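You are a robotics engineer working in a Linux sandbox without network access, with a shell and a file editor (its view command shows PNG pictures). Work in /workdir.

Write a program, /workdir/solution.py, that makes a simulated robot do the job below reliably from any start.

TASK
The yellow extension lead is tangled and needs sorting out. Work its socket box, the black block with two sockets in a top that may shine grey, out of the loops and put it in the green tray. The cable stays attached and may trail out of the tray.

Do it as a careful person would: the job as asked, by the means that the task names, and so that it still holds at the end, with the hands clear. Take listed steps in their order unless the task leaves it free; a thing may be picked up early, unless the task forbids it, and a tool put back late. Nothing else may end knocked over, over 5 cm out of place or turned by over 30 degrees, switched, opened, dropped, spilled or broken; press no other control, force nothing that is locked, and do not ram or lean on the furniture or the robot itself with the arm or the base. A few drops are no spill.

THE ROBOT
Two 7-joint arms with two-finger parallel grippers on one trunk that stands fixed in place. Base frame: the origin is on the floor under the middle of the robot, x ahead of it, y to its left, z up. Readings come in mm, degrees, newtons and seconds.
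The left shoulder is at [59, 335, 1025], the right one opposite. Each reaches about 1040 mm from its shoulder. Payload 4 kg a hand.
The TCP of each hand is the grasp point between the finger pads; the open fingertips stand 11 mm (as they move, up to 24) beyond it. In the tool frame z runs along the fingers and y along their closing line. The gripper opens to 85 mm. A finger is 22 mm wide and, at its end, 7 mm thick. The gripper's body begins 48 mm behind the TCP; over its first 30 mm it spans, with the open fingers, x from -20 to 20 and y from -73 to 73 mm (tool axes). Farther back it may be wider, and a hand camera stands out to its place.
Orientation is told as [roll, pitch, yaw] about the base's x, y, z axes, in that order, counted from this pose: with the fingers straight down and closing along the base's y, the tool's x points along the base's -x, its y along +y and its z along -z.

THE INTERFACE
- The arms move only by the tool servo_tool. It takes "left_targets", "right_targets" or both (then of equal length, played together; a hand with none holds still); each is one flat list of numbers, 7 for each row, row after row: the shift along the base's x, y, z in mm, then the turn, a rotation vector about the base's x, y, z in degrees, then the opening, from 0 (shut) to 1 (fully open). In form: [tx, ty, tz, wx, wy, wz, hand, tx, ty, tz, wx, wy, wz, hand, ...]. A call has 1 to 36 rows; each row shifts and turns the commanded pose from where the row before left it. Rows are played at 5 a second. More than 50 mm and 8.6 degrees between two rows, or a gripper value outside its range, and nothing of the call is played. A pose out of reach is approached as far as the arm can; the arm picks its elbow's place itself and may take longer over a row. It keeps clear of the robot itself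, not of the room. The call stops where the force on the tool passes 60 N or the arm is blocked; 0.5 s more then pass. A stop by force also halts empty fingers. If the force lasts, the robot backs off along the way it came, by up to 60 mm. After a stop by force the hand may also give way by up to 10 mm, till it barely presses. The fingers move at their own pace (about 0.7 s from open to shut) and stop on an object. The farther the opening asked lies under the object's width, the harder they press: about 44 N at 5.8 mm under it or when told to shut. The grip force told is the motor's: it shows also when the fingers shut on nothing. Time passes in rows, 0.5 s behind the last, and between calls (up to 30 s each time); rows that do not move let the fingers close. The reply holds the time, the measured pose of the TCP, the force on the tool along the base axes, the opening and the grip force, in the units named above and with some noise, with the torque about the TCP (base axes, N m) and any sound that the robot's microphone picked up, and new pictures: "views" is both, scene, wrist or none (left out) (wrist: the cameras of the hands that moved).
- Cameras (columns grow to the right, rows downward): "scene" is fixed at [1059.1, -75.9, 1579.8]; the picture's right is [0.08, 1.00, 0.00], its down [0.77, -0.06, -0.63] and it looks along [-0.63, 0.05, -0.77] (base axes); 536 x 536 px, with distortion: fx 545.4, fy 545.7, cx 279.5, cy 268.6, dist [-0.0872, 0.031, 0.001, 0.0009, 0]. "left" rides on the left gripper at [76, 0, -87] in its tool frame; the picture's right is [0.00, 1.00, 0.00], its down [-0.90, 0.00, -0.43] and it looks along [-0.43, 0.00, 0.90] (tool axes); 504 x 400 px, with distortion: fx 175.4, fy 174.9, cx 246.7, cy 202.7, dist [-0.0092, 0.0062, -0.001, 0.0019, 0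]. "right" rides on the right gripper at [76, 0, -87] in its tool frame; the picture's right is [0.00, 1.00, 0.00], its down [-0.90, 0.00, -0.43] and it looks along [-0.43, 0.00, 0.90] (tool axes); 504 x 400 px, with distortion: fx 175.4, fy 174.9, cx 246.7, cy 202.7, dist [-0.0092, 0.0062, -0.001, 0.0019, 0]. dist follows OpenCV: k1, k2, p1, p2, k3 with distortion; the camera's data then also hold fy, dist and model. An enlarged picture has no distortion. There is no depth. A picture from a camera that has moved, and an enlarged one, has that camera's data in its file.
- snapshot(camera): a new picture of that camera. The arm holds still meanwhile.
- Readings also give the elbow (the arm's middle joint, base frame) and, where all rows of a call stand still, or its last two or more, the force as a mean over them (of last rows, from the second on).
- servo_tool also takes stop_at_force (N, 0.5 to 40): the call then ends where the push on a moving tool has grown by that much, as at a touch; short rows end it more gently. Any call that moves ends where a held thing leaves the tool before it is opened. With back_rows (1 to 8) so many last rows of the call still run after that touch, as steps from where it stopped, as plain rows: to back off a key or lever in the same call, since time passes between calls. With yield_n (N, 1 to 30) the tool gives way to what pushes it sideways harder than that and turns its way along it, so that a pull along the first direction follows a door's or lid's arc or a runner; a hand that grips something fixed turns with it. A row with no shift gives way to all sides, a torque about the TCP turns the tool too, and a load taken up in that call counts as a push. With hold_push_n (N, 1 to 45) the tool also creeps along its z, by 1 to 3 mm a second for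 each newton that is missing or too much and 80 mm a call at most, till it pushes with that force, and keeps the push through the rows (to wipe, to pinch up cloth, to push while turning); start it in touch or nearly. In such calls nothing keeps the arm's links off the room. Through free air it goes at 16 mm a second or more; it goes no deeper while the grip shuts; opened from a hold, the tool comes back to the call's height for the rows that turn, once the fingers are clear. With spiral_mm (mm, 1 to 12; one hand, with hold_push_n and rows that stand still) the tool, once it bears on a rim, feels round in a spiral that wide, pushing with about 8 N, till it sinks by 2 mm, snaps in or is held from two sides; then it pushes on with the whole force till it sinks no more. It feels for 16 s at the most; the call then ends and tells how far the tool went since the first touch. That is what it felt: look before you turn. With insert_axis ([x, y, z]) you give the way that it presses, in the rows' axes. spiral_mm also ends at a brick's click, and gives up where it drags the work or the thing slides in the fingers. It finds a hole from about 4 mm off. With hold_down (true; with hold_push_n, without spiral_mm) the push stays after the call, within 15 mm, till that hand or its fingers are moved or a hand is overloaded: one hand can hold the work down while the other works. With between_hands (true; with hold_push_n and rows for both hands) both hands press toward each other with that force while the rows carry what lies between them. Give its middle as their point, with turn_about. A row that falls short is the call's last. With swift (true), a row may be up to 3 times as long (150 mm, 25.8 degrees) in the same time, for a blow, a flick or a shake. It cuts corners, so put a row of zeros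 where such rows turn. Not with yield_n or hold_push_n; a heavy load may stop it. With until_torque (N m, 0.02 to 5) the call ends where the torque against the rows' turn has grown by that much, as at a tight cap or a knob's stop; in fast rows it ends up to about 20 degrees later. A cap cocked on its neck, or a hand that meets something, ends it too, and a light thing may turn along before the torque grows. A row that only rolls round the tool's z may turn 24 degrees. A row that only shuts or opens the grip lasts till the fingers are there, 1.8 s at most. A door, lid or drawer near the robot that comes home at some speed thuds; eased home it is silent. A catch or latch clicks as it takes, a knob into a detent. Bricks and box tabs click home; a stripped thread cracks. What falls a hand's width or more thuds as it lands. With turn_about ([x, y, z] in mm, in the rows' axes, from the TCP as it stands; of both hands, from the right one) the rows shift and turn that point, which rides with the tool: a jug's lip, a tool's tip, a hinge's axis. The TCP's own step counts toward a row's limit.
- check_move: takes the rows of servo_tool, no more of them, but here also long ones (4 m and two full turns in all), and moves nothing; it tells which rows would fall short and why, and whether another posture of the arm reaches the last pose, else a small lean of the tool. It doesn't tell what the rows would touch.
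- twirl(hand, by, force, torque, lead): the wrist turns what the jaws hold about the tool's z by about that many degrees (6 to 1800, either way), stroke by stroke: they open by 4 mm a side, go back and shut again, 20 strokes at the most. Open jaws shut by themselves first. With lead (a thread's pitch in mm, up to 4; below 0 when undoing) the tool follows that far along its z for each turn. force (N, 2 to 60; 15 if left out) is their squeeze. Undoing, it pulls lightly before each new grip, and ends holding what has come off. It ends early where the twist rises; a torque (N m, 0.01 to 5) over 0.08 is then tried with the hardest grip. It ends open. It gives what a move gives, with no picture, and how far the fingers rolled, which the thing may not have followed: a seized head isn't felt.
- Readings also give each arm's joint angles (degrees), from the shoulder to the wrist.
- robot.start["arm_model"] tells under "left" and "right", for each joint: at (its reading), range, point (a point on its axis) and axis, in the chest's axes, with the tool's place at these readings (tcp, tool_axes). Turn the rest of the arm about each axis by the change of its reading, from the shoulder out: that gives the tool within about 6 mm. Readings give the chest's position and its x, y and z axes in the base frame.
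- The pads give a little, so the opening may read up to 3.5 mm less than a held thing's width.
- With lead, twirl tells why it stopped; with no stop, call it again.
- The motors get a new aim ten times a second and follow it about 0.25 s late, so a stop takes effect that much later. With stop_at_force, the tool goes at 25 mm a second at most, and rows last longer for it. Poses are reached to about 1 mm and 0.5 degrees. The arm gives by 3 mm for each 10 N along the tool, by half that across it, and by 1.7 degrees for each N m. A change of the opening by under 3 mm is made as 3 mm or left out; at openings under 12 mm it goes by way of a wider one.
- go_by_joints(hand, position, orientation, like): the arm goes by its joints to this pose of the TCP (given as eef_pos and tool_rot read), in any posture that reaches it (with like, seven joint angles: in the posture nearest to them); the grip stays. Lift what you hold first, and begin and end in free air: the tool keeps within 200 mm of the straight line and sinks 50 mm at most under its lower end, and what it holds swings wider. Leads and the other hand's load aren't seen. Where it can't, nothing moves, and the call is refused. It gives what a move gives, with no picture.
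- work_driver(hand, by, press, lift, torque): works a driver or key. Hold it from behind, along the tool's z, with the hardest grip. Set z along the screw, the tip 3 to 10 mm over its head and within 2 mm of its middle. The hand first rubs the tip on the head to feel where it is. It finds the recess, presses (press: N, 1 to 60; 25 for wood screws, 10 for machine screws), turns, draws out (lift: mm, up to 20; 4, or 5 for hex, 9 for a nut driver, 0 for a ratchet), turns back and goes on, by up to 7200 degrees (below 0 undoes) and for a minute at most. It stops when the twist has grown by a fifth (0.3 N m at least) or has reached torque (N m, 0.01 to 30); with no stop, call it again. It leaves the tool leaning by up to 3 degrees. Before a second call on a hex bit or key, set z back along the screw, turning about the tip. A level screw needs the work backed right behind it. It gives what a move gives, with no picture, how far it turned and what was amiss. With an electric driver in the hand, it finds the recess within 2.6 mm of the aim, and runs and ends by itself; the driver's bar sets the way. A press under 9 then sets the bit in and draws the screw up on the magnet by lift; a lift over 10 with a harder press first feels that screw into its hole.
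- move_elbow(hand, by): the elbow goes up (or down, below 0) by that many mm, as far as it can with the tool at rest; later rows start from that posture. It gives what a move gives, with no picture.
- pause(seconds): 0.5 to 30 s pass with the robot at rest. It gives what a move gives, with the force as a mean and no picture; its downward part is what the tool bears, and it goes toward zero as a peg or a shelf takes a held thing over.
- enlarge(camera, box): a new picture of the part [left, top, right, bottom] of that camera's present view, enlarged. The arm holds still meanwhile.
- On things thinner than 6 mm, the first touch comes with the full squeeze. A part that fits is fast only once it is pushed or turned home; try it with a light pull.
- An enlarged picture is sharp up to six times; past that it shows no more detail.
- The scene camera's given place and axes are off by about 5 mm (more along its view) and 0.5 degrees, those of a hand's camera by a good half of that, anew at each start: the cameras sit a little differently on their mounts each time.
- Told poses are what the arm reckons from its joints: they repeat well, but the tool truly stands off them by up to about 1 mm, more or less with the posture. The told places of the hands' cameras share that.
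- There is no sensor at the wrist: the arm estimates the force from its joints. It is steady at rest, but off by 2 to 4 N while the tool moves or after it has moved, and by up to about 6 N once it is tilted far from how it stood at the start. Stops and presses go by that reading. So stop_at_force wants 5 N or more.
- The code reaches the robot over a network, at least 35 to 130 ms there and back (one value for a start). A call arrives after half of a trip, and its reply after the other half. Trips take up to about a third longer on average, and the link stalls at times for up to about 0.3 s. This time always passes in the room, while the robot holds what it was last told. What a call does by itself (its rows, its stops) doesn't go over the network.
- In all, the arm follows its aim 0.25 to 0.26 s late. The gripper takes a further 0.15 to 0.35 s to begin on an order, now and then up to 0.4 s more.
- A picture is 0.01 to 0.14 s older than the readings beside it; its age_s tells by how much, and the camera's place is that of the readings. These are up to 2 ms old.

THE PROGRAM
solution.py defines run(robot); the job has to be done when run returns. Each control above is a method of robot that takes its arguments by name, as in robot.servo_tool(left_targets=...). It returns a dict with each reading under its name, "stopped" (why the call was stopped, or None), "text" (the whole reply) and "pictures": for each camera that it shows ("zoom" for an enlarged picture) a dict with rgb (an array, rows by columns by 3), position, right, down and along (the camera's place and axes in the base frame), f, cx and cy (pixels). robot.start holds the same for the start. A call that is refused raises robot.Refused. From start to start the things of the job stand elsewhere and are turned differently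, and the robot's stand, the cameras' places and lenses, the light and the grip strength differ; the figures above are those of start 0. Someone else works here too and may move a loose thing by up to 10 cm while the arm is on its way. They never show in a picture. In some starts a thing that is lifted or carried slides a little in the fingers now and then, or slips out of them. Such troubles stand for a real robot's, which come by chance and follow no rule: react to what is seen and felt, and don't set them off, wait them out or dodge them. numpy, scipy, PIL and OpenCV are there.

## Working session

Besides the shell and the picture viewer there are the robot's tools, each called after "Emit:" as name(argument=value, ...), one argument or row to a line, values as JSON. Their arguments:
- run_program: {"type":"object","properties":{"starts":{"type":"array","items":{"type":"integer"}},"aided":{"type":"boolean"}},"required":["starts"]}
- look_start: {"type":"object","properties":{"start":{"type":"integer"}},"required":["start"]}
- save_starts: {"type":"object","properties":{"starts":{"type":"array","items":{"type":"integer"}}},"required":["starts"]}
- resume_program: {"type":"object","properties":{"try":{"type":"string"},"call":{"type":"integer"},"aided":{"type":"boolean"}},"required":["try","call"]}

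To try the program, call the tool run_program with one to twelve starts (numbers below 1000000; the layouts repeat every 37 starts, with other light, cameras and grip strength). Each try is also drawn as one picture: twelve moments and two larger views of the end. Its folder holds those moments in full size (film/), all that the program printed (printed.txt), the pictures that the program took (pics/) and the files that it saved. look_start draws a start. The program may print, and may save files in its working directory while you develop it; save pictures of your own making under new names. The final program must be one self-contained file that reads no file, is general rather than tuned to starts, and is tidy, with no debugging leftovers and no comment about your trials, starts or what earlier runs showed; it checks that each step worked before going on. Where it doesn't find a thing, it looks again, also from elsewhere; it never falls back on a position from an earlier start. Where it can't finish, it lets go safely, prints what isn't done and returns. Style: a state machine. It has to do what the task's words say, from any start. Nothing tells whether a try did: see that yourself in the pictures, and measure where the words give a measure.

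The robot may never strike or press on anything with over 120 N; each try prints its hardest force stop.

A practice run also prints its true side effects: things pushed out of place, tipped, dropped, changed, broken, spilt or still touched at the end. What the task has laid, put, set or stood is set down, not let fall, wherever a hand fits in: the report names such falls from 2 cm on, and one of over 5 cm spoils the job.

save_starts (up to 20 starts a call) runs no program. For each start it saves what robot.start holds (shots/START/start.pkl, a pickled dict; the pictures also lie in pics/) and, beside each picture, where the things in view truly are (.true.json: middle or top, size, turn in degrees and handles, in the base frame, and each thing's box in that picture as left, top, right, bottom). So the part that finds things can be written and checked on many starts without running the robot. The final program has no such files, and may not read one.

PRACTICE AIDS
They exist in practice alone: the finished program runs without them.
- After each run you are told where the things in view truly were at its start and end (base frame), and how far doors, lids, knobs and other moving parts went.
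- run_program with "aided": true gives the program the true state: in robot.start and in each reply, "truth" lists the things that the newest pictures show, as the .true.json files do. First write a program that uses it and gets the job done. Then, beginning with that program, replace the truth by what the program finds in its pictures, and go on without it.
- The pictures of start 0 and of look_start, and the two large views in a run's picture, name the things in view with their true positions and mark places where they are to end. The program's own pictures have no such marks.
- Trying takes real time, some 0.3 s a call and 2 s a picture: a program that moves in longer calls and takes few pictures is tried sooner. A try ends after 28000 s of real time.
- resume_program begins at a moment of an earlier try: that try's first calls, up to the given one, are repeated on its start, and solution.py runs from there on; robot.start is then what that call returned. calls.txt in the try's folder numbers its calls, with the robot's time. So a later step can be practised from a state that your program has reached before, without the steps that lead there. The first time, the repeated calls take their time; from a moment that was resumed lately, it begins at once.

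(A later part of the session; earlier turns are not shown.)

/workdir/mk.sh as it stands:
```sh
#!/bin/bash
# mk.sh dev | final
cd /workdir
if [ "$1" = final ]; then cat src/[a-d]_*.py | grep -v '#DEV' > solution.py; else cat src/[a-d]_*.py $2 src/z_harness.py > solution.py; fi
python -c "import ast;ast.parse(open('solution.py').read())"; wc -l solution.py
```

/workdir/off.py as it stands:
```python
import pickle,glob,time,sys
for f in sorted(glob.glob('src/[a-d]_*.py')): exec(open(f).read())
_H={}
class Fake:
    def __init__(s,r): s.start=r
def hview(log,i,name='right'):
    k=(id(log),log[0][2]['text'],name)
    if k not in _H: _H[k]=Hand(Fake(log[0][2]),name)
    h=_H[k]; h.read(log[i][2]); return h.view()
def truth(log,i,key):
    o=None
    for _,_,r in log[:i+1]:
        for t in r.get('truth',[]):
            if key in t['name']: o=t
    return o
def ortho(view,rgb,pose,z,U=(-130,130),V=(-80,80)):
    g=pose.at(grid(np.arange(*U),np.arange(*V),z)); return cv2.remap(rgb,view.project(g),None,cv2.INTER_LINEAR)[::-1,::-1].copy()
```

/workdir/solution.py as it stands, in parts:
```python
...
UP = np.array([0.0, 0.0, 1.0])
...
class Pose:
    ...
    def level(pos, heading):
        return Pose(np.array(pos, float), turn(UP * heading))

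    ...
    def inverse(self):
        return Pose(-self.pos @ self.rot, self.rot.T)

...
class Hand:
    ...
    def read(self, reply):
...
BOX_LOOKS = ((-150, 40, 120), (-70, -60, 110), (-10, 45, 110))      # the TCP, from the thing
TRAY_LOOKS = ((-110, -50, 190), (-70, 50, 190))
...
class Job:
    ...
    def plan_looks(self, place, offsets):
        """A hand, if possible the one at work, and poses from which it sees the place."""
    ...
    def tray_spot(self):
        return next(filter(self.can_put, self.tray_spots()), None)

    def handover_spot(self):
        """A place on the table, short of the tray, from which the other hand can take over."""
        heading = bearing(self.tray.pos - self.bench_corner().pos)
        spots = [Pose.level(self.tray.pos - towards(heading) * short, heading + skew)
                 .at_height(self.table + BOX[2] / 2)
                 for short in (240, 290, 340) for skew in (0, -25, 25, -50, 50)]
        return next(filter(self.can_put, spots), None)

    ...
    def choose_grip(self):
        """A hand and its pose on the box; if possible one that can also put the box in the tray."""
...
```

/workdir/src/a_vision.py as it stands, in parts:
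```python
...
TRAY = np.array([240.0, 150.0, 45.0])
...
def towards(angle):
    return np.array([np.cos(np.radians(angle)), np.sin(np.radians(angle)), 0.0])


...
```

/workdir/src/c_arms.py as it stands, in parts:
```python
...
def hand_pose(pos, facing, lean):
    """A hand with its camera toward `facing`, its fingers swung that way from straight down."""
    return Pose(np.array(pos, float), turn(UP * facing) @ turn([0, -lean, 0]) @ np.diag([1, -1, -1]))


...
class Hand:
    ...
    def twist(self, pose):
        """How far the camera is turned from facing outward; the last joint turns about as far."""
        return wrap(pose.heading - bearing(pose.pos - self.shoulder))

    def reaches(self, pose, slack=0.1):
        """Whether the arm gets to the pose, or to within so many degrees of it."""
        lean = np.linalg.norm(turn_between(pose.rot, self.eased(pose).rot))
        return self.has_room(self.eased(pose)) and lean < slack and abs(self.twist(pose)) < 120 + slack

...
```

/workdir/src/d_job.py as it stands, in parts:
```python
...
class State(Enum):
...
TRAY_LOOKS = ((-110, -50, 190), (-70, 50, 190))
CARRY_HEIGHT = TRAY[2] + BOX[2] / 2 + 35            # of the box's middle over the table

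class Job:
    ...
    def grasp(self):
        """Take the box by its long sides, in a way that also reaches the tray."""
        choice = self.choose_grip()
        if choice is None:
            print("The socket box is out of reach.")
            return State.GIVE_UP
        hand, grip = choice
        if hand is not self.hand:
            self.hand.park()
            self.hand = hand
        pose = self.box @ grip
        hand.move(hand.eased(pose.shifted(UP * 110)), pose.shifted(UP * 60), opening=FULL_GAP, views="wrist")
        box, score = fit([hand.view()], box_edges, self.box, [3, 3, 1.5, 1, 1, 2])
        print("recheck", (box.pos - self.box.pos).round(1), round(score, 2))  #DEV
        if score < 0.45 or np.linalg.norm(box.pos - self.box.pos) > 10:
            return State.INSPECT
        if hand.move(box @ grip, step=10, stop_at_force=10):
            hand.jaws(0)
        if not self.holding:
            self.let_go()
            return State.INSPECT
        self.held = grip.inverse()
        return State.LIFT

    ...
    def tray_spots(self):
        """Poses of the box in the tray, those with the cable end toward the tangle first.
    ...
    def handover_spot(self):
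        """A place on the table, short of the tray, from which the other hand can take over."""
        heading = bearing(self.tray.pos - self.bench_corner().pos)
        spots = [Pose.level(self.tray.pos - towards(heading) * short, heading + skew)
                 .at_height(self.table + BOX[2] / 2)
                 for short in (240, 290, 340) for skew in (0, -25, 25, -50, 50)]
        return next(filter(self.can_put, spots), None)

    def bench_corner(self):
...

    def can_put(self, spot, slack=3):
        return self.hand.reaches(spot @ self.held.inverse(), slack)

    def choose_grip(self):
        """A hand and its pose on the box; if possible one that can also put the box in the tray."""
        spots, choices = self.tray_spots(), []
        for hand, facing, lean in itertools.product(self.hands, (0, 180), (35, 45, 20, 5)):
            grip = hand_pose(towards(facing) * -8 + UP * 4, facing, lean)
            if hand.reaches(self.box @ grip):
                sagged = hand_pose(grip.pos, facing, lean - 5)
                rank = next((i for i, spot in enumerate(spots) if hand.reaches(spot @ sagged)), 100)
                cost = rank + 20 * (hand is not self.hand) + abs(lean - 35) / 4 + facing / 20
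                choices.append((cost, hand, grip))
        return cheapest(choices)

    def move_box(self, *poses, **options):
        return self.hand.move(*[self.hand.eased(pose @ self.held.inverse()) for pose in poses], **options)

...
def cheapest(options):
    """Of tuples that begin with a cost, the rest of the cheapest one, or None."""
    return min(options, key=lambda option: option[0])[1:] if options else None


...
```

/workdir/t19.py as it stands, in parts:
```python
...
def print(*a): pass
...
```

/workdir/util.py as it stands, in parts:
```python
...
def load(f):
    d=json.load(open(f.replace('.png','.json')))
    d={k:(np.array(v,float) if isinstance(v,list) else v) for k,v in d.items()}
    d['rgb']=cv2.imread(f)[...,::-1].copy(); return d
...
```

Emit:
run_program(
  starts=[119,407,408,410,411,412,413,414,416,419,423,425],
  aided=true,
)

```text
start 119: the program ran to its end; ended at 94 s after 29 calls; force stops 0; side effects: none; picture: runs/045_start119/film.png
truly, at the start (base frame, mm): black socket box middle [733.0, -324.0, 754.0], turned -157.0 degrees; pale green tray middle [479.0, 309.0, 742.0], turned 76.0 degrees
truly, at the end (base frame, mm): black socket box middle [484.0, 334.0, 755.0], turned -89.0 degrees; pale green tray middle [481.0, 306.0, 742.0], turned 76.0 degrees; tape drawer middle [453.0, 731.0, 606.0], slid to 0.0 (shut 0.0, open 260.0)
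truly, parts that move: tape drawer slides from 0 (shut) to 260 (open) mm: 0 at the start, 0 to 0 on the way, 0 at the end; tool drawer slides from 0 (shut) to 260 (open) mm: 0 at the start, 0 to 0 on the way, 0 at the end
SURVEY MEASURE_TRAY INSPECT UNLOOP INSPECT GRASP LIFT CARRY AIM SET_DOWN INSPECT The socket box is out of the loops and lies in the tray. | tilt 171 | short: 0

start 407: the program ran to its end; ended at 94 s after 29 calls; force stops 0; side effects: none; picture: runs/045_start407/film.png
truly, at the start (base frame, mm): black socket box middle [683.0, -224.0, 754.0], turned -157.0 degrees; pale green tray middle [424.0, 194.0, 742.0], turned -148.0 degrees; long orange lead middle [722.0, -283.0, 730.0]; white power strip middle [841.0, 217.0, 740.0], turned -82.0 degrees; white plug of the long lead middle [880.0, -246.0, 745.0], turned -28.0 degrees; cream plug of the power strip middle [686.0, 465.0, 743.0], turned -139.0 degrees
truly, at the end (base frame, mm): black socket box middle [449.0, 213.0, 754.0], turned -133.0 degrees; pale green tray middle [424.0, 190.0, 742.0], turned -146.0 degrees
SURVEY MEASURE_TRAY INSPECT UNLOOP INSPECT GRASP LIFT CARRY AIM SET_DOWN INSPECT The socket box is out of the loops and lies in the tray. | tilt 172 | short: 0

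start 408: the program ran to its end; ended at 96 s after 29 calls; force stops 0; side effects: none; picture: runs/045_start408/film.png
truly, at the start (base frame, mm): black socket box middle [683.0, -224.0, 754.0], turned -157.0 degrees; pale green tray middle [421.0, 313.0, 742.0], turned 142.0 degrees; long orange lead middle [722.0, -283.0, 730.0]
truly, at the end (base frame, mm): black socket box middle [406.0, 331.0, 754.0], turned -65.0 degrees; pale green tray middle [428.0, 307.0, 742.0], turned 142.0 degrees
truly, parts that move: tool drawer slides from 0 (shut) to 260 (open) mm: 0 at the start, 0 to 0 on the way, 0 at the end
SURVEY MEASURE_TRAY INSPECT UNLOOP INSPECT GRASP LIFT CARRY AIM SET_DOWN INSPECT The socket box is out of the loops and lies in the tray. | tilt 172 | short: 0

start 410: the program ran to its end; ended at 100 s after 30 calls; force stops 0; side effects: none; picture: runs/045_start410/film.png
truly, at the start (base frame, mm): black socket box middle [733.0, -224.0, 754.0], turned -157.0 degrees; pale green tray middle [474.0, 431.0, 742.0], turned -73.0 degrees; tool drawer middle [453.0, 294.0, 606.0], slid to 0.0 (shut 0.0, open 260.0); cream plug of the power strip middle [736.0, 465.0, 743.0], turned -139.0 degrees
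truly, at the end (base frame, mm): black socket box middle [465.0, 460.0, 755.0], turned -87.0 degrees; pale green tray middle [478.0, 423.0, 742.0], turned -73.0 degrees
truly, parts that move: tool drawer slides from 0 (shut) to 260 (open) mm: 0 at the start, 0 to 0 on the way, 0 at the end
SURVEY MEASURE_TRAY INSPECT UNLOOP INSPECT GRASP LIFT CARRY AIM SET_DOWN INSPECT The socket box is out of the loops and lies in the tray. | tilt 171 | short: 0

start 411: the program ran to its end; ended at 94 s after 30 calls; force stops 0; side effects: none; picture: runs/045_start411/film.png
truly, at the start (base frame, mm): black socket box middle [733.0, -224.0, 754.0], turned -157.0 degrees; pale green tray middle [426.0, 379.0, 742.0], turned 125.0 degrees; long orange lead middle [772.0, -283.0, 730.0]; cream plug of the power strip middle [736.0, 465.0, 743.0], turned -139.0 degrees
truly, at the end (base frame, mm): black socket box middle [418.0, 401.0, 757.0], turned -74.0 degrees; pale green tray middle [427.0, 378.0, 742.0], turned 125.0 degrees
SURVEY MEASURE_TRAY INSPECT UNLOOP INSPECT GRASP LIFT CARRY AIM SET_DOWN INSPECT The socket box is out of the loops and lies in the tray. | tilt 169 | short: 0

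start 412: the program ran to its end; ended at 110 s after 38 calls; force stops 0; side effects: none; picture: runs/045_start412/film.png
truly, at the start (base frame, mm): black socket box middle [733.0, -224.0, 754.0], turned -157.0 degrees; pale green tray middle [472.0, 213.0, 742.0], turned -152.0 degrees; purple batik cloth middle [327.0, -719.0, 570.0], its own corners [[94.0, -287.0, 551.0], [100.0, -1119.0, 553.0], [439.0, -1146.0, 551.0], [521.0, -362.0, 551.0]], 45% lying open
truly, at the end (base frame, mm): black socket box middle [500.0, 229.0, 754.0], turned -137.0 degrees; pale green tray middle [472.0, 208.0, 742.0], turned -150.0 degrees
SURVEY MEASURE_TRAY INSPECT UNLOOP INSPECT GRASP LIFT The socket box slipped out of the fingers. INSPECT GRASP LIFT CARRY AIM SET_DOWN INSPECT The socket box is out of the loops and lies in the tray. | tilt 172 | short: 0

start 413: the program ran to its end; ended at 93 s after 29 calls; force stops 0; side effects: none; picture: runs/045_start413/film.png
truly, at the start (base frame, mm): black socket box middle [733.0, -224.0, 754.0], turned -157.0 degrees; pale green tray middle [454.0, 207.0, 742.0], turned 99.0 degrees; long orange lead middle [772.0, -283.0, 730.0]
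truly, at the end (base frame, mm): black socket box middle [451.0, 231.0, 756.0], turned -68.0 degrees; pale green tray middle [456.0, 206.0, 742.0], turned 99.0 degrees
truly, parts that move: tool drawer slides from 0 (shut) to 260 (open) mm: 0 at the start, 0 to 0 on the way, 0 at the end
SURVEY MEASURE_TRAY INSPECT UNLOOP INSPECT GRASP LIFT CARRY AIM SET_DOWN INSPECT The socket box is out of the loops and lies in the tray. | tilt 170 | short: 0

start 414: the program ran to its end; ended at 109 s after 38 calls; force stops 0; side effects: none; picture: runs/045_start414/film.png
truly, at the start (base frame, mm): black socket box middle [683.0, -224.0, 754.0], turned -157.0 degrees; pale green tray middle [322.0, 295.0, 742.0], turned -86.0 degrees; cream plug of the power strip middle [686.0, 465.0, 743.0], turned -139.0 degrees; white power strip middle [841.0, 217.0, 740.0], turned -82.0 degrees; grey and orange lead of the power strip middle [845.0, 282.0, 735.0]
truly, at the end (base frame, mm): black socket box middle [322.0, 323.0, 753.0], turned -71.0 degrees; pale green tray middle [329.0, 291.0, 742.0], turned -85.0 degrees
truly, parts that move: tool drawer slides from 0 (shut) to 260 (open) mm: 0 at the start, 0 to 0 on the way, 0 at the end
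SURVEY MEASURE_TRAY INSPECT UNLOOP INSPECT GRASP LIFT The socket box slipped out of the fingers. INSPECT GRASP LIFT CARRY AIM SET_DOWN INSPECT The socket box is out of the loops and lies in the tray. | tilt 172 | short: 0

start 416: the program ran to its end; ended at 94 s after 29 calls; force stops 0; side effects: none; picture: runs/045_start416/film.png
truly, at the start (base frame, mm): black socket box middle [683.0, -224.0, 754.0], turned -157.0 degrees; pale green tray middle [526.0, 243.0, 742.0], turned -90.0 degrees; cream plug of the power strip middle [686.0, 465.0, 743.0], turned -139.0 degrees
truly, at the end (base frame, mm): black socket box middle [529.0, 270.0, 756.0], turned -78.0 degrees; pale green tray middle [527.0, 242.0, 742.0], turned -89.0 degrees
truly, parts that move: tool drawer slides from 0 (shut) to 260 (open) mm: 0 at the start, 0 to 0 on the way, 0 at the end
SURVEY MEASURE_TRAY INSPECT UNLOOP INSPECT GRASP LIFT CARRY AIM SET_DOWN INSPECT The socket box is out of the loops and lies in the tray. | tilt 170 | short: 0

start 419: the program ran to its end; ended at 94 s after 29 calls; force stops 0; side effects: none; picture: runs/045_start419/film.png
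truly, at the start (base frame, mm): black socket box middle [733.0, -224.0, 754.0], turned -157.0 degrees; pale green tray middle [436.0, 145.0, 742.0], turned 11.0 degrees; long orange lead middle [772.0, -283.0, 730.0]
truly, at the end (base frame, mm): black socket box middle [415.0, 140.0, 753.0], turned -32.0 degrees; pale green tray middle [442.0, 146.0, 742.0], turned 11.0 degrees
truly, parts that move: tool drawer slides from 0 (shut) to 260 (open) mm: 0 at the start, 0 to 0 on the way, 0 at the end
SURVEY MEASURE_TRAY INSPECT UNLOOP INSPECT GRASP LIFT CARRY AIM SET_DOWN INSPECT The socket box is out of the loops and lies in the tray. | tilt 172 | short: 0

start 423: the program ran to its end; ended at 93 s after 29 calls; force stops 0; side effects: none; picture: runs/045_start423/film.png
truly, at the start (base frame, mm): black socket box middle [733.0, -224.0, 754.0], turned -157.0 degrees; pale green tray middle [525.0, 136.0, 742.0], turned 137.0 degrees; long orange lead middle [772.0, -283.0, 730.0]; white power strip middle [891.0, 217.0, 740.0], turned -82.0 degrees
truly, at the end (base frame, mm): black socket box middle [504.0, 160.0, 755.0], turned -64.0 degrees; pale green tray middle [530.0, 132.0, 742.0], turned 137.0 degrees
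truly, parts that move: tool drawer slides from 0 (shut) to 260 (open) mm: 0 at the start, 0 to 0 on the way, 0 at the end
SURVEY MEASURE_TRAY INSPECT UNLOOP INSPECT GRASP LIFT CARRY AIM SET_DOWN INSPECT The socket box is out of the loops and lies in the tray. | tilt 171 | short: 0

start 425: the program ran to its end; ended at 96 s after 29 calls; force stops 0; side effects: none; picture: runs/045_start425/film.png
truly, at the start (base frame, mm): black socket box middle [683.0, -224.0, 754.0], turned -157.0 degrees; pale green tray middle [440.0, 184.0, 742.0], turned -96.0 degrees; long orange lead middle [722.0, -283.0, 730.0]; cream plug of the power strip middle [686.0, 465.0, 743.0], turned -139.0 degrees
truly, at the end (base frame, mm): black socket box middle [444.0, 210.0, 756.0], turned -81.0 degrees; pale green tray middle [443.0, 181.0, 742.0], turned -95.0 degrees
SURVEY MEASURE_TRAY INSPECT UNLOOP INSPECT GRASP LIFT CARRY AIM SET_DOWN INSPECT The socket box is out of the loops and lies in the tray. | tilt 170 | short: 0
```

```bash
cd /workdir && cat > t22.py <<'E'
exec(open('off.py').read())
st=pickle.load(open('shots/0/start.pkl','rb'))
rng=np.random.default_rng(1); bad=Counter(); N=400
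for n in range(N):
    job=Job(Fake(st))
    bx,by=rng.choice([683,733]),rng.choice([-224,-274,-324])
    job.box=Pose.level([bx-8,by,756],24); job.tangle=job.box.pos
    job.tray=Pose.level([bx-rng.uniform(140,385),by+rng.uniform(280,680),742],rng.uniform(0,180))
    why=[]
    if not job.plan_looks(job.tray.pos,TRAY_LOOKS): why.append('traylook')
    hand,grip=job.choose_grip(); job.hand=hand; job.held=grip.inverse()
    spot=job.tray_spot()
    if spot is None:
        why.append('handover')
        h=job.handover_spot()
        if h is None: why.append('NOSPOT')
        else:
            job.box=h; hand,grip=job.choose_grip(); job.hand=hand; job.held=grip.inverse(); spot=job.tray_spot()
            if spot is None: why.append('NOSPOT2')
    if spot is not None and not job.plan_looks(spot.pos+UP*10,BOX_LOOKS): why.append('boxlook')
    if why: print(bx,by,job.tray.pos.round(),round(job.tray.heading),why)
    bad.update(why)
print(bad,N)
E
python t22.py | tail -30; ./mk.sh final; awk 'length>110{print FILENAME": "FNR": "length}' solution.py; awk 'length>100' solution.py | wc -l; python - <<'E'
import ast,re
s=open('/workdir/solution.py').read()
t=ast.parse(s)
names=set()
for n in ast.walk(t):
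    if isinstance(n,(ast.FunctionDef,ast.ClassDef)): names.add(n.name)
    if isinstance(n,ast.Name) and isinstance(n.ctx,ast.Store): names.add(n.id)
    if isinstance(n,ast.Attribute) and isinstance(n.ctx,ast.Store): names.add(n.attr)
    if isinstance(n,ast.alias): names.add(n.asname or n.name)
print([n for n in names if len(re.findall(r'\b'+n+r'\b',s))<2])
print([l.strip() for l in s.split('\n') if 'print(' in l or 'truth' in l or 'open(' in l])
E
```

```text
733 -224 [591. 314. 742.] 130 ['handover']
683 -224 [345. 371. 742.] 165 ['handover', 'NOSPOT2']
733 -224 [559. 449. 742.] 0 ['handover']
733 -324 [580. 287. 742.] 146 ['handover']
733 -274 [362. 331. 742.] 176 ['handover', 'NOSPOT2']
683 -224 [368. 442. 742.] 137 ['handover']
683 -274 [346. 361. 742.] 163 ['handover', 'NOSPOT2']
733 -224 [570. 419. 742.] 136 ['handover']
733 -274 [503. 352. 742.] 165 ['handover']
683 -224 [534. 364. 742.] 171 ['handover']
733 -224 [575. 404. 742.] 156 ['handover']
733 -224 [555. 445. 742.] 164 ['handover']
683 -224 [338. 445. 742.] 151 ['handover']
733 -274 [574. 379. 742.] 171 ['handover']
683 -274 [530. 342. 742.] 134 ['handover']
683 -224 [361. 398. 742.] 155 ['handover', 'NOSPOT2']
733 -224 [562. 446. 742.] 148 ['handover']
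683 -274 [402. 402. 742.] 159 ['handover']
683 -224 [473. 438. 742.] 118 ['handover']
683 -224 [487. 450. 742.] 163 ['handover']
683 -224 [503. 334. 742.] 149 ['handover']
683 -224 [478. 410. 742.] 168 ['handover']
733 -274 [588. 386. 742.] 115 ['handover']
733 -274 [588. 385. 742.] 27 ['handover']
733 -224 [586. 402. 742.] 59 ['handover']
733 -224 [584. 434. 742.] 135 ['handover']
733 -324 [489. 337. 742.] 158 ['handover']
733 -224 [592. 374. 742.] 164 ['handover']
733 -224 [411. 427. 742.] 140 ['handover']
Counter({'handover': 29, 'NOSPOT2': 4}) 400
902 solution.py
17
['set_down', '__matmul__', 'aim', 'unloop', 'inspect', 'shed', 'grasp', 'carry', 'measure_tray', 'give_up', 'survey']
['print(state.name)', 'print("This step has been tried too often.")', 'print("The robot refused a move:", refusal)', 'print("The socket box is out of reach.")', 'print("There is no place within reach to set the socket box down.")', 'print("The tray has moved.")', 'print("Not quite done: the socket box lies in the tray, but a loop has come along.")', 'print("The socket box is out of the loops and lies in the tray.")', 'print("Not done: the socket box has not been seen to lie in the green tray.")', 'print("The socket box slipped out of the fingers.")']
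```

```bash
cd /workdir && sed -e 's/N=400/N=500/; s/rng.uniform(140,385),by+rng.uniform(280,680),742\],rng.uniform(0,180)/rng.uniform(270,385),by+rng.uniform(520,690),742],rng.uniform(110,200)/' t22.py > t23.py && python t23.py | grep -E "NOSPOT|look|Counter" | tail -12; sed -i 's/(0, 180), (35, 45, 20, 5))/(0, 180), (35, 45, 20, 5, -8))/' src/d_job.py; echo; python t23.py | grep -E "NOSPOT|look|Counter" | tail -12
```

```text
683 -224 [362. 367. 742.] -175 ['handover', 'NOSPOT2']
683 -224 [315. 399. 742.] -162 ['handover', 'NOSPOT2']
683 -224 [339. 392. 742.] 177 ['handover', 'NOSPOT2']
733 -274 [384. 380. 742.] 159 ['handover', 'NOSPOT2']
733 -274 [368. 355. 742.] 170 ['handover', 'NOSPOT2']
683 -224 [370. 365. 742.] 156 ['handover', 'NOSPOT2']
683 -274 [345. 388. 742.] -164 ['handover', 'NOSPOT2']
733 -224 [363. 353. 742.] 168 ['handover', 'NOSPOT2']
733 -274 [362. 334. 742.] 165 ['handover', 'NOSPOT2']
733 -224 [362. 415. 742.] 159 ['handover', 'NOSPOT2']
683 -274 [368. 343. 742.] 167 ['handover', 'NOSPOT2']
Counter({'handover': 95, 'NOSPOT2': 37}) 500

683 -224 [394. 414. 742.] -176 ['handover', 'NOSPOT2']
733 -224 [433. 353. 742.] 154 ['handover', 'NOSPOT2']
683 -224 [383. 446. 742.] -166 ['handover', 'NOSPOT2']
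683 -224 [362. 367. 742.] -175 ['handover', 'NOSPOT2']
683 -224 [315. 399. 742.] -162 ['handover', 'NOSPOT2']
733 -274 [384. 380. 742.] 159 ['handover', 'NOSPOT2']
733 -274 [368. 355. 742.] 170 ['handover', 'NOSPOT2']
683 -274 [345. 388. 742.] -164 ['handover', 'NOSPOT2']
733 -224 [363. 353. 742.] 168 ['handover', 'NOSPOT2']
733 -274 [362. 334. 742.] 165 ['handover', 'NOSPOT2']
683 -274 [368. 343. 742.] 167 ['handover', 'NOSPOT2']
Counter({'handover': 95, 'NOSPOT2': 27}) 500
```

```bash
cd /workdir && sed -i 's/(0, 180), (35, 45, 20, 5, -8))/(0, 180), (35, 45, 20, 5))/' src/d_job.py && cat > t24.py <<'E'
exec(open('off.py').read())
st=pickle.load(open('shots/0/start.pkl','rb'))
for bx,by,x,y,h in [(683,-224,394,414,184),(733,-224,433,353,154),(683,-224,362,367,185),(733,-274,384,380,159),(683,-274,368,343,167),(683,-224,315,399,198)]:
    job=Job(Fake(st))
    job.box=Pose.level([bx-8,by,756],24); job.tangle=job.box.pos
    job.tray=Pose.level([x,y,742],h)
    hand,grip=job.choose_grip(); job.hand=hand; job.held=grip.inverse()
    print('--',x,y,h,'handover',job.handover_spot().pos.round(),round(job.handover_spot().heading))
    for hand,facing,lean in itertools.product(job.hands,(0,180),(45,35,20,5)):
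        g=hand_pose(towards(facing)*-8+UP*4,facing,lean-5)
        ok=[round(s.heading) for s in job.tray_spots() if hand.reaches(s@g)]
        if ok: print(hand.name,facing,lean,ok,'pick',hand.reaches(job.handover_spot()@hand_pose(g.pos,facing,lean)),round(hand.twist(job.handover_spot()@g)))
E
python t24.py
```

```text
-- 394 414 184 handover [545. 227. 740.] 104
right 0 45 [22] pick True 55
left 0 5 [22, 16, 10, 4, -2, -8, -14] pick True 117
left 180 5 [166, 172, 178, -176, -170, -164, -158] pick True -64
-- 433 353 154 handover [604. 185. 740.] 110
left 0 35 [-44] pick False 127
left 0 20 [-8, -14, -20, -26, -32, -38, -44] pick False 127
left 0 5 [-8, -14, -20, -26, -32, -38, -44] pick False 127
left 180 20 [136] pick True -55
left 180 5 [136, 142, 148, 154, 160, 166, 172] pick True -55
-- 362 367 185 handover [535. 201. 740.] 111
right 0 35 [23, 17, 11] pick True 63
right 180 20 [-169, -163, -157] pick False -118
left 0 5 [23, 17, 11, 5, -1, -7, -13] pick False 128
-- 384 380 159 handover [548. 205. 740.] 108
left 0 5 [-3, -9, -15, -21, -27, -33, -39] pick False 124
left 180 5 [141] pick True -58
-- 368 343 167 handover [532. 168. 740.] 133
right 0 35 [5, -1] pick True 87
right 0 20 [5] pick True 87
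right 180 20 [-175] pick True -94
left 0 5 [5, -1, -7, -13, -19, -25, -31] pick False 153
-- 315 399 198 handover [491. 236. 740.] 112
```

```bash
cd /workdir && python - <<'E'
p='src/d_job.py'; s=open(p).read()
s=s.replace('''    def can_put(self, spot, slack=3):
        return self.hand.reaches(spot @ self.held.inverse(), slack)
''','''    def can_put(self, spot, slack=3):
        """Whether the held box gets there with little tilt; more is allowed at a later attempt."""
        slack += 5 * min(self.visits[State.SET_DOWN], 2)
        return self.hand.reaches(spot @ self.held.inverse(), slack)
''')
open(p,'w').write(s)
E
sed -i 's/job.box=h; hand/job.visits[State.SET_DOWN]=1; job.box=h; hand/' t22.py t23.py; python t23.py | grep -E "NOSPOT|look|Counter" | tail -12
```

```text
683 -274 [321. 397. 742.] -168 ['handover', 'NOSPOT2']
733 -224 [368. 347. 742.] 167 ['handover', 'NOSPOT2']
683 -224 [345. 388. 742.] 169 ['handover', 'NOSPOT2']
683 -274 [347. 414. 742.] -170 ['handover', 'NOSPOT2']
683 -324 [361. 337. 742.] 176 ['handover', 'NOSPOT2']
683 -274 [363. 408. 742.] 172 ['handover', 'NOSPOT2']
683 -224 [394. 414. 742.] -176 ['handover', 'NOSPOT2']
683 -224 [315. 399. 742.] -162 ['handover', 'NOSPOT2']
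683 -224 [339. 392. 742.] 177 ['handover', 'NOSPOT2']
733 -274 [368. 355. 742.] 170 ['handover', 'NOSPOT2']
733 -224 [362. 415. 742.] 159 ['handover', 'NOSPOT2']
Counter({'handover': 95, 'NOSPOT2': 18}) 500
```

```bash
cd /workdir && python - <<'E'
p='src/d_job.py'; s=open(p).read()
s=s.replace('''                 for short in (240, 290, 340) for skew in (0, -25, 25, -50, 50)]
        return next(filter(self.can_put, spots), None)
''','''                 for short in (240, 290, 340) for skew in (0, -25, 25, -50, 50, -75, 75)]
        spots = list(filter(self.can_put, spots))
        helpful = (spot for spot in spots if any(grip[0] < DETOUR for grip in self.grips(spot)))
        return next(itertools.chain(helpful, spots), None)
''')
a=s.index('    def choose_grip'); b=s.index('    def move_box')
s=s[:a]+'''    def grips(self, box):
        """Costs, hands and their poses on the box; cheap are those that also reach the tray."""
        spots, choices = self.tray_spots(), []
        for hand, facing, lean in itertools.product(self.hands, (0, 180), (35, 45, 20, 5)):
            grip = hand_pose(towards(facing) * -8 + UP * 4, facing, lean)
            if hand.reaches(box @ grip):
                sagged = hand_pose(grip.pos, facing, lean - 5)
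                ranks = (i for i, spot in enumerate(spots) if hand.reaches(spot @ sagged))
                effort = 20 * (hand is not self.hand) + abs(lean - 35) / 4 + facing / 20
                choices.append((next(ranks, DETOUR) + effort, hand, grip))
        return choices

'''+s[b:]
s=s.replace("choice = self.choose_grip()","choice = cheapest(self.grips(self.box))")
s=s.replace('''CARRY_HEIGHT = TRAY''','''DETOUR = 100                                        # cost of a grip that cannot reach the tray
CARRY_HEIGHT = TRAY''')
open(p,'w').write(s)
E
sed -i 's/job.choose_grip()/cheapest(job.grips(job.box))/g' t22.py t23.py t24.py;  python t23.py | grep -E "NOSPOT|look|Counter" | tail -22
```

```text
683 -224 [319. 412. 742.] -179 ['handover', 'NOSPOT2']
683 -274 [303. 408. 742.] -178 ['handover', 'NOSPOT2']
683 -224 [302. 406. 742.] -165 ['handover', 'NOSPOT2']
733 -224 [352. 414. 742.] -175 ['handover', 'NOSPOT2']
683 -274 [321. 397. 742.] -168 ['handover', 'NOSPOT2']
733 -224 [368. 347. 742.] 167 ['handover', 'NOSPOT2']
683 -274 [347. 414. 742.] -170 ['handover', 'NOSPOT2']
683 -324 [361. 337. 742.] 176 ['handover', 'NOSPOT2']
683 -224 [394. 414. 742.] -176 ['handover', 'NOSPOT2']
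683 -224 [315. 399. 742.] -162 ['handover', 'NOSPOT2']
733 -274 [368. 355. 742.] 170 ['handover', 'NOSPOT2']
Counter({'handover': 95, 'NOSPOT2': 11}) 500
```

```bash
cd /workdir && cat > src/x_hand.py <<'E'

_ts = Job.tray_spot
Job.tray_spot = lambda self: _ts(self) if self.visits[State.SET_DOWN] else None
_gr = Job.grips
def grips(self, box):
    g = _gr(self, box)
    if np.linalg.norm(box.pos - self.tangle) > 150:
        g = [c for c in g if c[1].name == "left" and c[0] < DETOUR] or [(c[0] + 100, *c[1:]) for c in g]
    if box is self.box and g:
        h, p = cheapest(g); print("GRIP", h.name, round(p.heading), round(p.tilt))
    return g
Job.grips = grips
E
./mk.sh dev src/x_hand.py
```

```text
973 solution.py
```

Emit:
run_program(
  starts=[445,447,448,451,452,455,457,458],
  aided=true,
)

```text
start 445: the program ran to its end; ended at 137 s after 42 calls; force stops 0; side effects: none; picture: runs/046_start445/film.png
truly, at the start (base frame, mm): black socket box middle [683.0, -224.0, 754.0], turned -157.0 degrees; pale green tray middle [421.0, 313.0, 742.0], turned 142.0 degrees; long orange lead middle [722.0, -283.0, 730.0]; cream plug of the power strip middle [686.0, 465.0, 743.0], turned -139.0 degrees
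truly, at the end (base frame, mm): black socket box middle [408.0, 325.0, 757.0], turned -68.0 degrees; pale green tray middle [423.0, 311.0, 742.0], turned 142.0 degrees
truly, parts that move: tool drawer slides from 0 (shut) to 260 (open) mm: 0 at the start, 0 to 0 on the way, 0 at the end
SURVEY MEASURE_TRAY INSPECT UNLOOP INSPECT GRASP GRIP right 0 35 LIFT CARRY AIM SET_DOWN INSPECT GRASP GRIP left 0 20 LIFT CARRY AIM SET_DOWN INSPECT The socket box is out of the loops and lies in the tray. | tilt 169 | short: 0

start 447: the program ran to its end; ended at 210 s after 87 calls; force stops 0; side effects: none; picture: runs/046_start447/film.png
truly, at the start (base frame, mm): black socket box middle [733.0, -224.0, 754.0], turned -157.0 degrees; pale green tray middle [474.0, 431.0, 742.0], turned -73.0 degrees
truly, at the end (base frame, mm): black socket box middle [614.0, 219.0, 740.0], turned -97.0 degrees; pale green tray middle [474.0, 431.0, 742.0], turned -73.0 degrees; cream plug of the power strip middle [736.0, 465.0, 743.0], turned -139.0 degrees; white power strip middle [891.0, 217.0, 740.0], turned -82.0 degrees; grey and orange lead of the power strip middle [899.0, 281.0, 734.0]
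truly, parts that move: tool drawer slides from 0 (shut) to 260 (open) mm: 0 at the start, 0 to 0 on the way, 0 at the end
SURVEY MEASURE_TRAY INSPECT UNLOOP INSPECT GRASP GRIP right 0 45 LIFT CARRY AIM SET_DOWN INSPECT GRASP GRIP left 0 35 INSPECT GRASP GRIP left 0 35 INSPECT GRASP GRIP left 0 35 INSPECT GRASP GRIP left 0 35 INSPECT GRASP GRIP left 0 35 INSPECT GRASP GRIP left 0 35 INSPECT GRASP GRIP left 0 35 INSPECT GRASP GRIP left 0 35 INSPECT GRASP This step has been tried too often. Not done: the socket box has not been seen to lie in the green tray. | tilt 180 | short: 24

start 448: the program ran to its end; ended at 136 s after 42 calls; force stops 0; side effects: none; picture: runs/046_start448/film.png
truly, at the start (base frame, mm): black socket box middle [733.0, -224.0, 754.0], turned -157.0 degrees; pale green tray middle [426.0, 379.0, 742.0], turned 125.0 degrees; cream plug of the power strip middle [736.0, 465.0, 743.0], turned -139.0 degrees; grey and orange lead of the power strip middle [895.0, 282.0, 735.0]; white power strip middle [890.0, 217.0, 740.0], turned -82.0 degrees
truly, at the end (base frame, mm): black socket box middle [421.0, 400.0, 757.0], turned -74.0 degrees; pale green tray middle [427.0, 379.0, 742.0], turned 125.0 degrees
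truly, parts that move: tool drawer slides from 0 (shut) to 260 (open) mm: 0 at the start, 0 to 0 on the way, 0 at the end
SURVEY MEASURE_TRAY INSPECT UNLOOP INSPECT GRASP GRIP right 0 35 LIFT CARRY AIM SET_DOWN INSPECT GRASP GRIP left 0 35 LIFT CARRY AIM SET_DOWN INSPECT The socket box is out of the loops and lies in the tray. | tilt 169 | short: 0

start 451: the program ran to its end; ended at 159 s after 78 calls; force stops 0; side effects: none; picture: runs/046_start451/film.png
truly, at the start (base frame, mm): black socket box middle [683.0, -224.0, 754.0], turned -157.0 degrees; pale green tray middle [322.0, 295.0, 742.0], turned -86.0 degrees; cream plug of the power strip middle [686.0, 465.0, 743.0], turned -139.0 degrees
truly, at the end (base frame, mm): black socket box middle [364.0, 218.0, 771.0], turned -79.0 degrees; pale green tray middle [323.0, 295.0, 742.0], turned -85.0 degrees; tool drawer middle [403.0, 294.0, 606.0], slid to 0.0 (shut 0.0, open 260.0); cream plug of the power strip middle [685.0, 465.0, 743.0], turned -139.0 degrees
truly, parts that move: tool drawer slides from 0 (shut) to 260 (open) mm: 0 at the start, 0 to 0 on the way, 0 at the end
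SURVEY MEASURE_TRAY INSPECT UNLOOP INSPECT GRASP GRIP right 0 35 LIFT CARRY AIM SET_DOWN INSPECT GRASP GRIP left 180 35 LIFT CARRY AIM CARRY AIM CARRY AIM CARRY AIM CARRY AIM CARRY AIM CARRY AIM CARRY AIM CARRY AIM CARRY AIM CARRY AIM CARRY AIM CARRY AIM CARRY AIM CARRY This step has been tried too often. Not done: the socket box has not been seen to lie in the green tray. | tilt 157 | short: 0

start 452: the program ran to its end; ended at 134 s after 42 calls; force stops 0; side effects: none; picture: runs/046_start452/film.png
truly, at the start (base frame, mm): black socket box middle [733.0, -324.0, 754.0], turned -157.0 degrees; pale green tray middle [479.0, 309.0, 742.0], turned 75.0 degrees; cream plug of the power strip middle [736.0, 365.0, 743.0], turned -139.0 degrees
truly, at the end (base frame, mm): black socket box middle [488.0, 335.0, 757.0], turned -89.0 degrees; pale green tray middle [482.0, 305.0, 742.0], turned 76.0 degrees
truly, parts that move: tool drawer slides from 0 (shut) to 260 (open) mm: 0 at the start, 0 to 0 on the way, 0 at the end
SURVEY MEASURE_TRAY INSPECT UNLOOP INSPECT GRASP GRIP right 0 35 LIFT CARRY AIM SET_DOWN INSPECT GRASP GRIP left 0 35 LIFT CARRY AIM SET_DOWN INSPECT The socket box is out of the loops and lies in the tray. | tilt 170 | short: 0

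start 455: the program ran to its end; ended at 123 s after 42 calls; force stops 0; side effects: none; picture: runs/046_start455/film.png
truly, at the start (base frame, mm): black socket box middle [733.0, -224.0, 754.0], turned -157.0 degrees; pale green tray middle [464.0, 358.0, 742.0], turned 172.0 degrees; cream plug of the power strip middle [736.0, 465.0, 743.0], turned -139.0 degrees; long orange lead middle [772.0, -283.0, 730.0]; grey and orange lead of the power strip middle [895.0, 282.0, 735.0]; white power strip middle [891.0, 217.0, 740.0], turned -82.0 degrees
truly, at the end (base frame, mm): black socket box middle [490.0, 358.0, 759.0], turned -169.0 degrees; pale green tray middle [463.0, 357.0, 742.0], turned 172.0 degrees
SURVEY MEASURE_TRAY INSPECT UNLOOP INSPECT GRASP GRIP right 0 45 LIFT CARRY AIM SET_DOWN INSPECT GRASP GRIP left 0 20 LIFT CARRY AIM SET_DOWN INSPECT The socket box is out of the loops and lies in the tray. | tilt 167 | short: 0

start 457: the program ran to its end; ended at 129 s after 42 calls; force stops 0; side effects: none; picture: runs/046_start457/film.png
truly, at the start (base frame, mm): black socket box middle [733.0, -224.0, 754.0], turned -157.0 degrees; pale green tray middle [385.0, 353.0, 742.0], turned -72.0 degrees; cream plug of the power strip middle [736.0, 465.0, 743.0], turned -139.0 degrees
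truly, at the end (base frame, mm): black socket box middle [389.0, 371.0, 756.0], turned -66.0 degrees; pale green tray middle [387.0, 352.0, 742.0], turned -72.0 degrees
truly, parts that move: tool drawer slides from 0 (shut) to 260 (open) mm: 0 at the start, 0 to 0 on the way, 0 at the end
SURVEY MEASURE_TRAY INSPECT UNLOOP INSPECT GRASP GRIP right 0 35 LIFT CARRY AIM SET_DOWN INSPECT GRASP GRIP left 0 35 LIFT CARRY AIM SET_DOWN INSPECT The socket box is out of the loops and lies in the tray. | tilt 170 | short: 0

start 458: the program ran to its end; ended at 127 s after 42 calls; force stops 0; side effects: none; picture: runs/046_start458/film.png
truly, at the start (base frame, mm): black socket box middle [683.0, -224.0, 754.0], turned -157.0 degrees; pale green tray middle [499.0, 267.0, 742.0], turned 3.0 degrees; long orange lead middle [722.0, -283.0, 730.0]; cream plug of the power strip middle [686.0, 465.0, 743.0], turned -139.0 degrees; tool drawer middle [403.0, 294.0, 606.0], slid to 0.0 (shut 0.0, open 260.0); white power strip middle [841.0, 217.0, 740.0], turned -82.0 degrees
truly, at the end (base frame, mm): black socket box middle [475.0, 260.0, 753.0], turned -38.0 degrees; pale green tray middle [506.0, 264.0, 742.0], turned 2.0 degrees
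truly, parts that move: tool drawer slides from 0 (shut) to 260 (open) mm: 0 at the start, 0 to 0 on the way, 0 at the end
SURVEY MEASURE_TRAY INSPECT UNLOOP INSPECT GRASP GRIP right 0 35 LIFT CARRY AIM SET_DOWN INSPECT GRASP GRIP left 180 20 LIFT CARRY AIM SET_DOWN INSPECT The socket box is out of the loops and lies in the tray. | tilt 173 | short: 0
```

```bash
cd /workdir && cut -c1-200 runs/046_start447/full.txt | sed -n '5,10p;46,90p'; echo ======; cut -c1-200 runs/046_start451/full.txt | sed -n '52,100p'; tail -12 runs/046_start451/full.txt | cut -c1-200
```

```text
MEASURE_TRAY
   #1 t=7.7 l [354, 446, 923] [0, 25, 150] [2, -2, 1] 85.1 [67, -30, 92, 134, 15, 32, 48] 
   #2 t=9.1 l [440, 512, 922] [0, 25, 150] [1, -2, 1] 85.1 [87, -36, 110, 116, 20, 38, 48] 
tray (array([475., 429., 741.]), 107) [0.71 0.71 0.17 0.12]
   #3 t=13.5 l [321, 633, 1026] [0, 0, -130] [1, -1, 1] 85.1 [92, -17, 134, 96, 13, 72, -11] 
INSPECT
   #21 t=66.2 r [642, 98, 823] [0, 45, -80] [-2, -2, -2] 65.9 [-2, 88, -87, 52, 48, 62, 61] 
        T  box [642.0, 103.0, 813.0] 101 177
AIM
held [642. 103. 812.] 101 6 0.73
tray (array([471., 434., 741.]), 107) [0.62 0.51 0.07 0.11 0.07]
SET_DOWN
   #22 t=69.8 r [614, 230, 815] [0, 39, -80] [-1, -3, -3] 65.9 [17, 86, -82, 38, 51, 62, 54] 
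        T  box [613.0, 234.0, 805.0] 100 176
   #23 t=73.6 r [614, 230, 754] [0, 39, -80] [-2, 0, -1] 65.9 [17, 91, -80, 38, 50, 58, 57] stopped in row 16 (right hand): the force on the tool changed by as much as was asked; the commanded pose no
        T  box [613.0, 234.0, 744.0] 100 177
held [614. 234. 743.] 101 0 0.73
   #24 t=75.6 r [613, 229, 754] [0, 39, -80] [-1, -1, -2] 85.1 [17, 91, -80, 37, 50, 59, 58] 
        T  box [615.0, 220.0, 740.0] 83 180
   #25 t=77.6 r [617, 205, 855] [0, 39, -80] [-2, -1, -2] 85.1 [14, 82, -82, 40, 48, 65, 53] 
        T  box [614.0, 219.0, 740.0] 83 180
INSPECT
   #26 t=80.0 r [481, 154, 863] [0, 25, -135] [0, 0, -1] 85.1 [36, 43, -23, 90, 37, 29, -34] 
   #27 t=82.0 r [607, 142, 853] [0, 25, -134] [0, -1, -1] 85.1 [26, 54, -29, 70, 34, 38, -16] 
   #28 t=83.3 r [575, 258, 853] [0, 25, -134] [0, 0, 0] 85.1 [39, 61, -28, 52, 34, 48, -21] 
box [615. 217. 742.] 83 3 0.86 0.51
strands 0 0
GRASP
GRIP left 0 35
   #29 t=89.7 r [316, -641, 1024] [0, 0, 130] [1, 0, -1] 85.1 [-42, 14, 11, 94, -3, 72, 4] 
   #30 t=94.0 l [606, 220, 859] [4, 33, -96] [0, -1, 1] 85.1 [175, -78, 94, 76, 97, 117, -150] 
   !! left hand out of reach, approached as far as the arm can: row 13 (row 13: joint 1, 6 at its end (1 is at the shoulder); short by 13.0 mm and 1.0 degrees)
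recheck [0.6 0.5 2.2] 0.87
   #31 t=96.5 l [608, 219, 822] [4, 33, -96] [1, 0, 1] 85.1 [175, -83, 93, 77, 101, 117, -151] 
   !! left hand out of reach, approached as far as the arm can: row 5 (row 5: joint 1, 6 at its end (1 is at the shoulder); short by 10.0 mm and 0.0 degrees)
   #32 t=97.4 l [609, 219, 823] [4, 33, -96] [1, 0, 1] 85.1 [175, -83, 93, 77, 101, 117, -151] 
   #33 t=98.4 l [607, 217, 843] [4, 33, -95] [1, -1, 0] 85.1 [175, -81, 93, 77, 99, 118, -151] 
   !! left hand out of reach, approached as far as the arm can: row 2 (row 2: joint 1, 6 at its end (1 is at the shoulder); short by 7.0 mm and 0.0 degrees)
INSPECT
   #34 t=101.6 l [476, 286, 862] [0, 25, 169] [0, -2, 0] 85.1 [130, -70, 80, 134, 93, 77, -78] 
   #35 t=103.0 l [534, 172, 852] [0, 25, 169] [0, -1, 0] 85.1 [152, -71, 88, 120, 97, 79, -84] 
   #36 t=104.2 l [614, 264, 853] [0, 25, 169] [1, -2, 0] 85.1 [140, -75, 88, 109, 96, 74, -61] 
box [614. 217. 741.] 83 3 0.87 0.56
strands 0 0
GRASP
GRIP left 0 35
   #37 t=108.2 l [614, 214, 854] [3, 34, -102] [1, -2, 2] 85.1 [175, -80, 92, 78, 100, 117, -146] 
   !! left hand out of reach, approached as far as the arm can: row 13 (row 13: joint 1, 6 at its end (1 is at the shoulder); short by 5.0 mm and 7.0 degrees)
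recheck [1.2 1.9 0.3] 0.82
   #38 t=110.3 l [613, 216, 825] [3, 34, -100] [1, -1, 0] 85.1 [175, -84, 92, 78, 103, 118, -148] 
   !! left hand out of reach, approached as far as the arm can: row 4 (row 4: joint 1, 6 at its end (1 is at the shoulder); short by 10.0 mm and 1.0 degrees)
======
tray (array([316., 300., 741.]), 94) [0.33 0.25 0.02 0.09 0.16]
SET_DOWN
   #22 t=69.6 r [528, 164, 810] [0, 35, -57] [1, -3, -1] 66.0 [11, 83, -79, 50, 46, 71, 69] 
        T  box [526.0, 168.0, 799.0] 122 179
   #23 t=73.0 r [529, 162, 751] [0, 35, -58] [-1, -1, 0] 66.0 [11, 88, -78, 52, 48, 67, 70] stopped in row 14 (right hand): the force on the tool changed by as much as was asked; the commanded pose no
        T  box [526.0, 166.0, 740.0] 122 180
held [526. 167. 742.] 122 2 0.8
   #24 t=75.0 r [529, 162, 752] [0, 35, -58] [-1, -1, 1] 85.3 [11, 88, -78, 51, 48, 67, 70] 
        T  box [532.0, 152.0, 740.0] 100 180
   #25 t=77.3 r [541, 144, 854] [0, 35, -58] [1, -1, 2] 85.3 [9, 80, -81, 49, 44, 76, 69] 
        T  box [531.0, 150.0, 740.0] 100 180
INSPECT
   #26 t=80.2 r [395, 84, 863] [0, 25, -133] [-1, 0, 0] 85.3 [38, 31, -19, 112, 42, 17, -44] 
   #27 t=81.4 r [521, 74, 852] [0, 24, -133] [-1, -1, 1] 85.3 [22, 42, -28, 95, 38, 26, -25] 
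   #28 t=82.7 r [486, 190, 852] [1, 25, -133] [0, -1, -1] 85.3 [38, 47, -25, 83, 40, 33, -35] 
box [533. 152. 744.] 100 4 0.89 0.52
strands 0 0
GRASP
GRIP left 180 35
   #29 t=88.6 r [315, -640, 1024] [0, 0, 130] [-1, 0, 2] 85.3 [-39, 14, 15, 95, -4, 72, 5] 
   #30 t=93.7 l [531, 158, 808] [-4, 35, 98] [-1, 1, 1] 85.3 [-32, 55, -50, 110, 16, 19, 67] 
recheck [ 0.7 -1.6 -0.1] 0.79
   #31 t=96.8 l [532, 158, 748] [-4, 35, 98] [0, 1, 1] 85.3 [-29, 61, -45, 110, 19, 12, 68] 
   #32 t=98.4 l [532, 158, 748] [-4, 35, 98] [0, 1, 1] 67.7 [-29, 61, -45, 110, 19, 12, 68] 
        T  box [533.0, 150.0, 740.0] 99 180
LIFT
   #33 t=100.8 l [532, 158, 828] [0, 35, 101] [-1, 2, -1] 67.7 [-33, 54, -53, 106, 14, 26, 66] 
        T  box [532.0, 150.0, 821.0] 99 177
CARRY
   #34 t=103.5 l [358, 219, 822] [6, 32, 104] [1, 2, -1] 67.7 [-50, 46, -56, 133, 15, 18, 67] 
        T  box [358.0, 212.0, 814.0] 99 171
AIM
held [359. 212. 814.] 100 6 0.73
tray (array([319., 295., 741.]), 96) [0.26]
        T  box [358.0, 211.0, 814.0] 99 171
tray (array([314., 285., 741.]), 95) [0.2  0.03 0.05 0.2  0.02]
CARRY
   #37 t=107.2 l [357, 220, 826] [6, 32, 103] [0, 1, -1] 67.7 [-50, 45, -57, 133, 15, 19, 67] 
        T  box [357.0, 212.0, 817.0] 99 171
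AIM
held [359. 211. 814.] 100 5 0.67
tray (array([316., 293., 741.]), 94) [0.14]
tray (array([314., 285., 741.]), 95) [0.2  0.04 0.05 0.2  0.01]
CARRY
   #40 t=110.5 l [357, 222, 830] [6, 30, 104] [1, 0, -1] 67.7 [-49, 43, -57, 133, 14, 20, 66] 
        T  box [357.0, 214.0, 822.0] 100 170
AIM
held [359. 214. 818.] 100 6 0.7
tray (array([323., 294., 741.]), 94) [0.27]
held [358. 213. 818.] 100 6 0.7
tray (array([312., 297., 741.]), 101) [0.21]
tray (array([314., 285., 741.]), 95) [0.19 0.03 0.05 0.19 0.01]
CARRY
This step has been tried too often.
   #76 t=155.6 l [356, 221, 795] [6, 30, 104] [1, 1, -1] 66.3 [-44, 47, -50, 134, 17, 13, 66] stopped in row 9 (left hand): the force on the tool changed by as much as was asked; the commanded pose no
        T  box [357.0, 213.0, 787.0] 100 175
   #77 t=157.1 l [356, 221, 795] [6, 30, 104] [0, 0, 0] 85.3 [-44, 47, -50, 134, 17, 14, 66] 
        T  box [364.0, 218.0, 771.0] 101 157
        T tray [323.0, 295.0, 742.0] 95 0
   #78 t=159.3 l [356, 241, 900] [6, 30, 104] [-1, 2, 0] 85.3 [-63, 37, -72, 128, 8, 36, 68] 
Not done: the socket box has not been seen to lie in the green tray.
```

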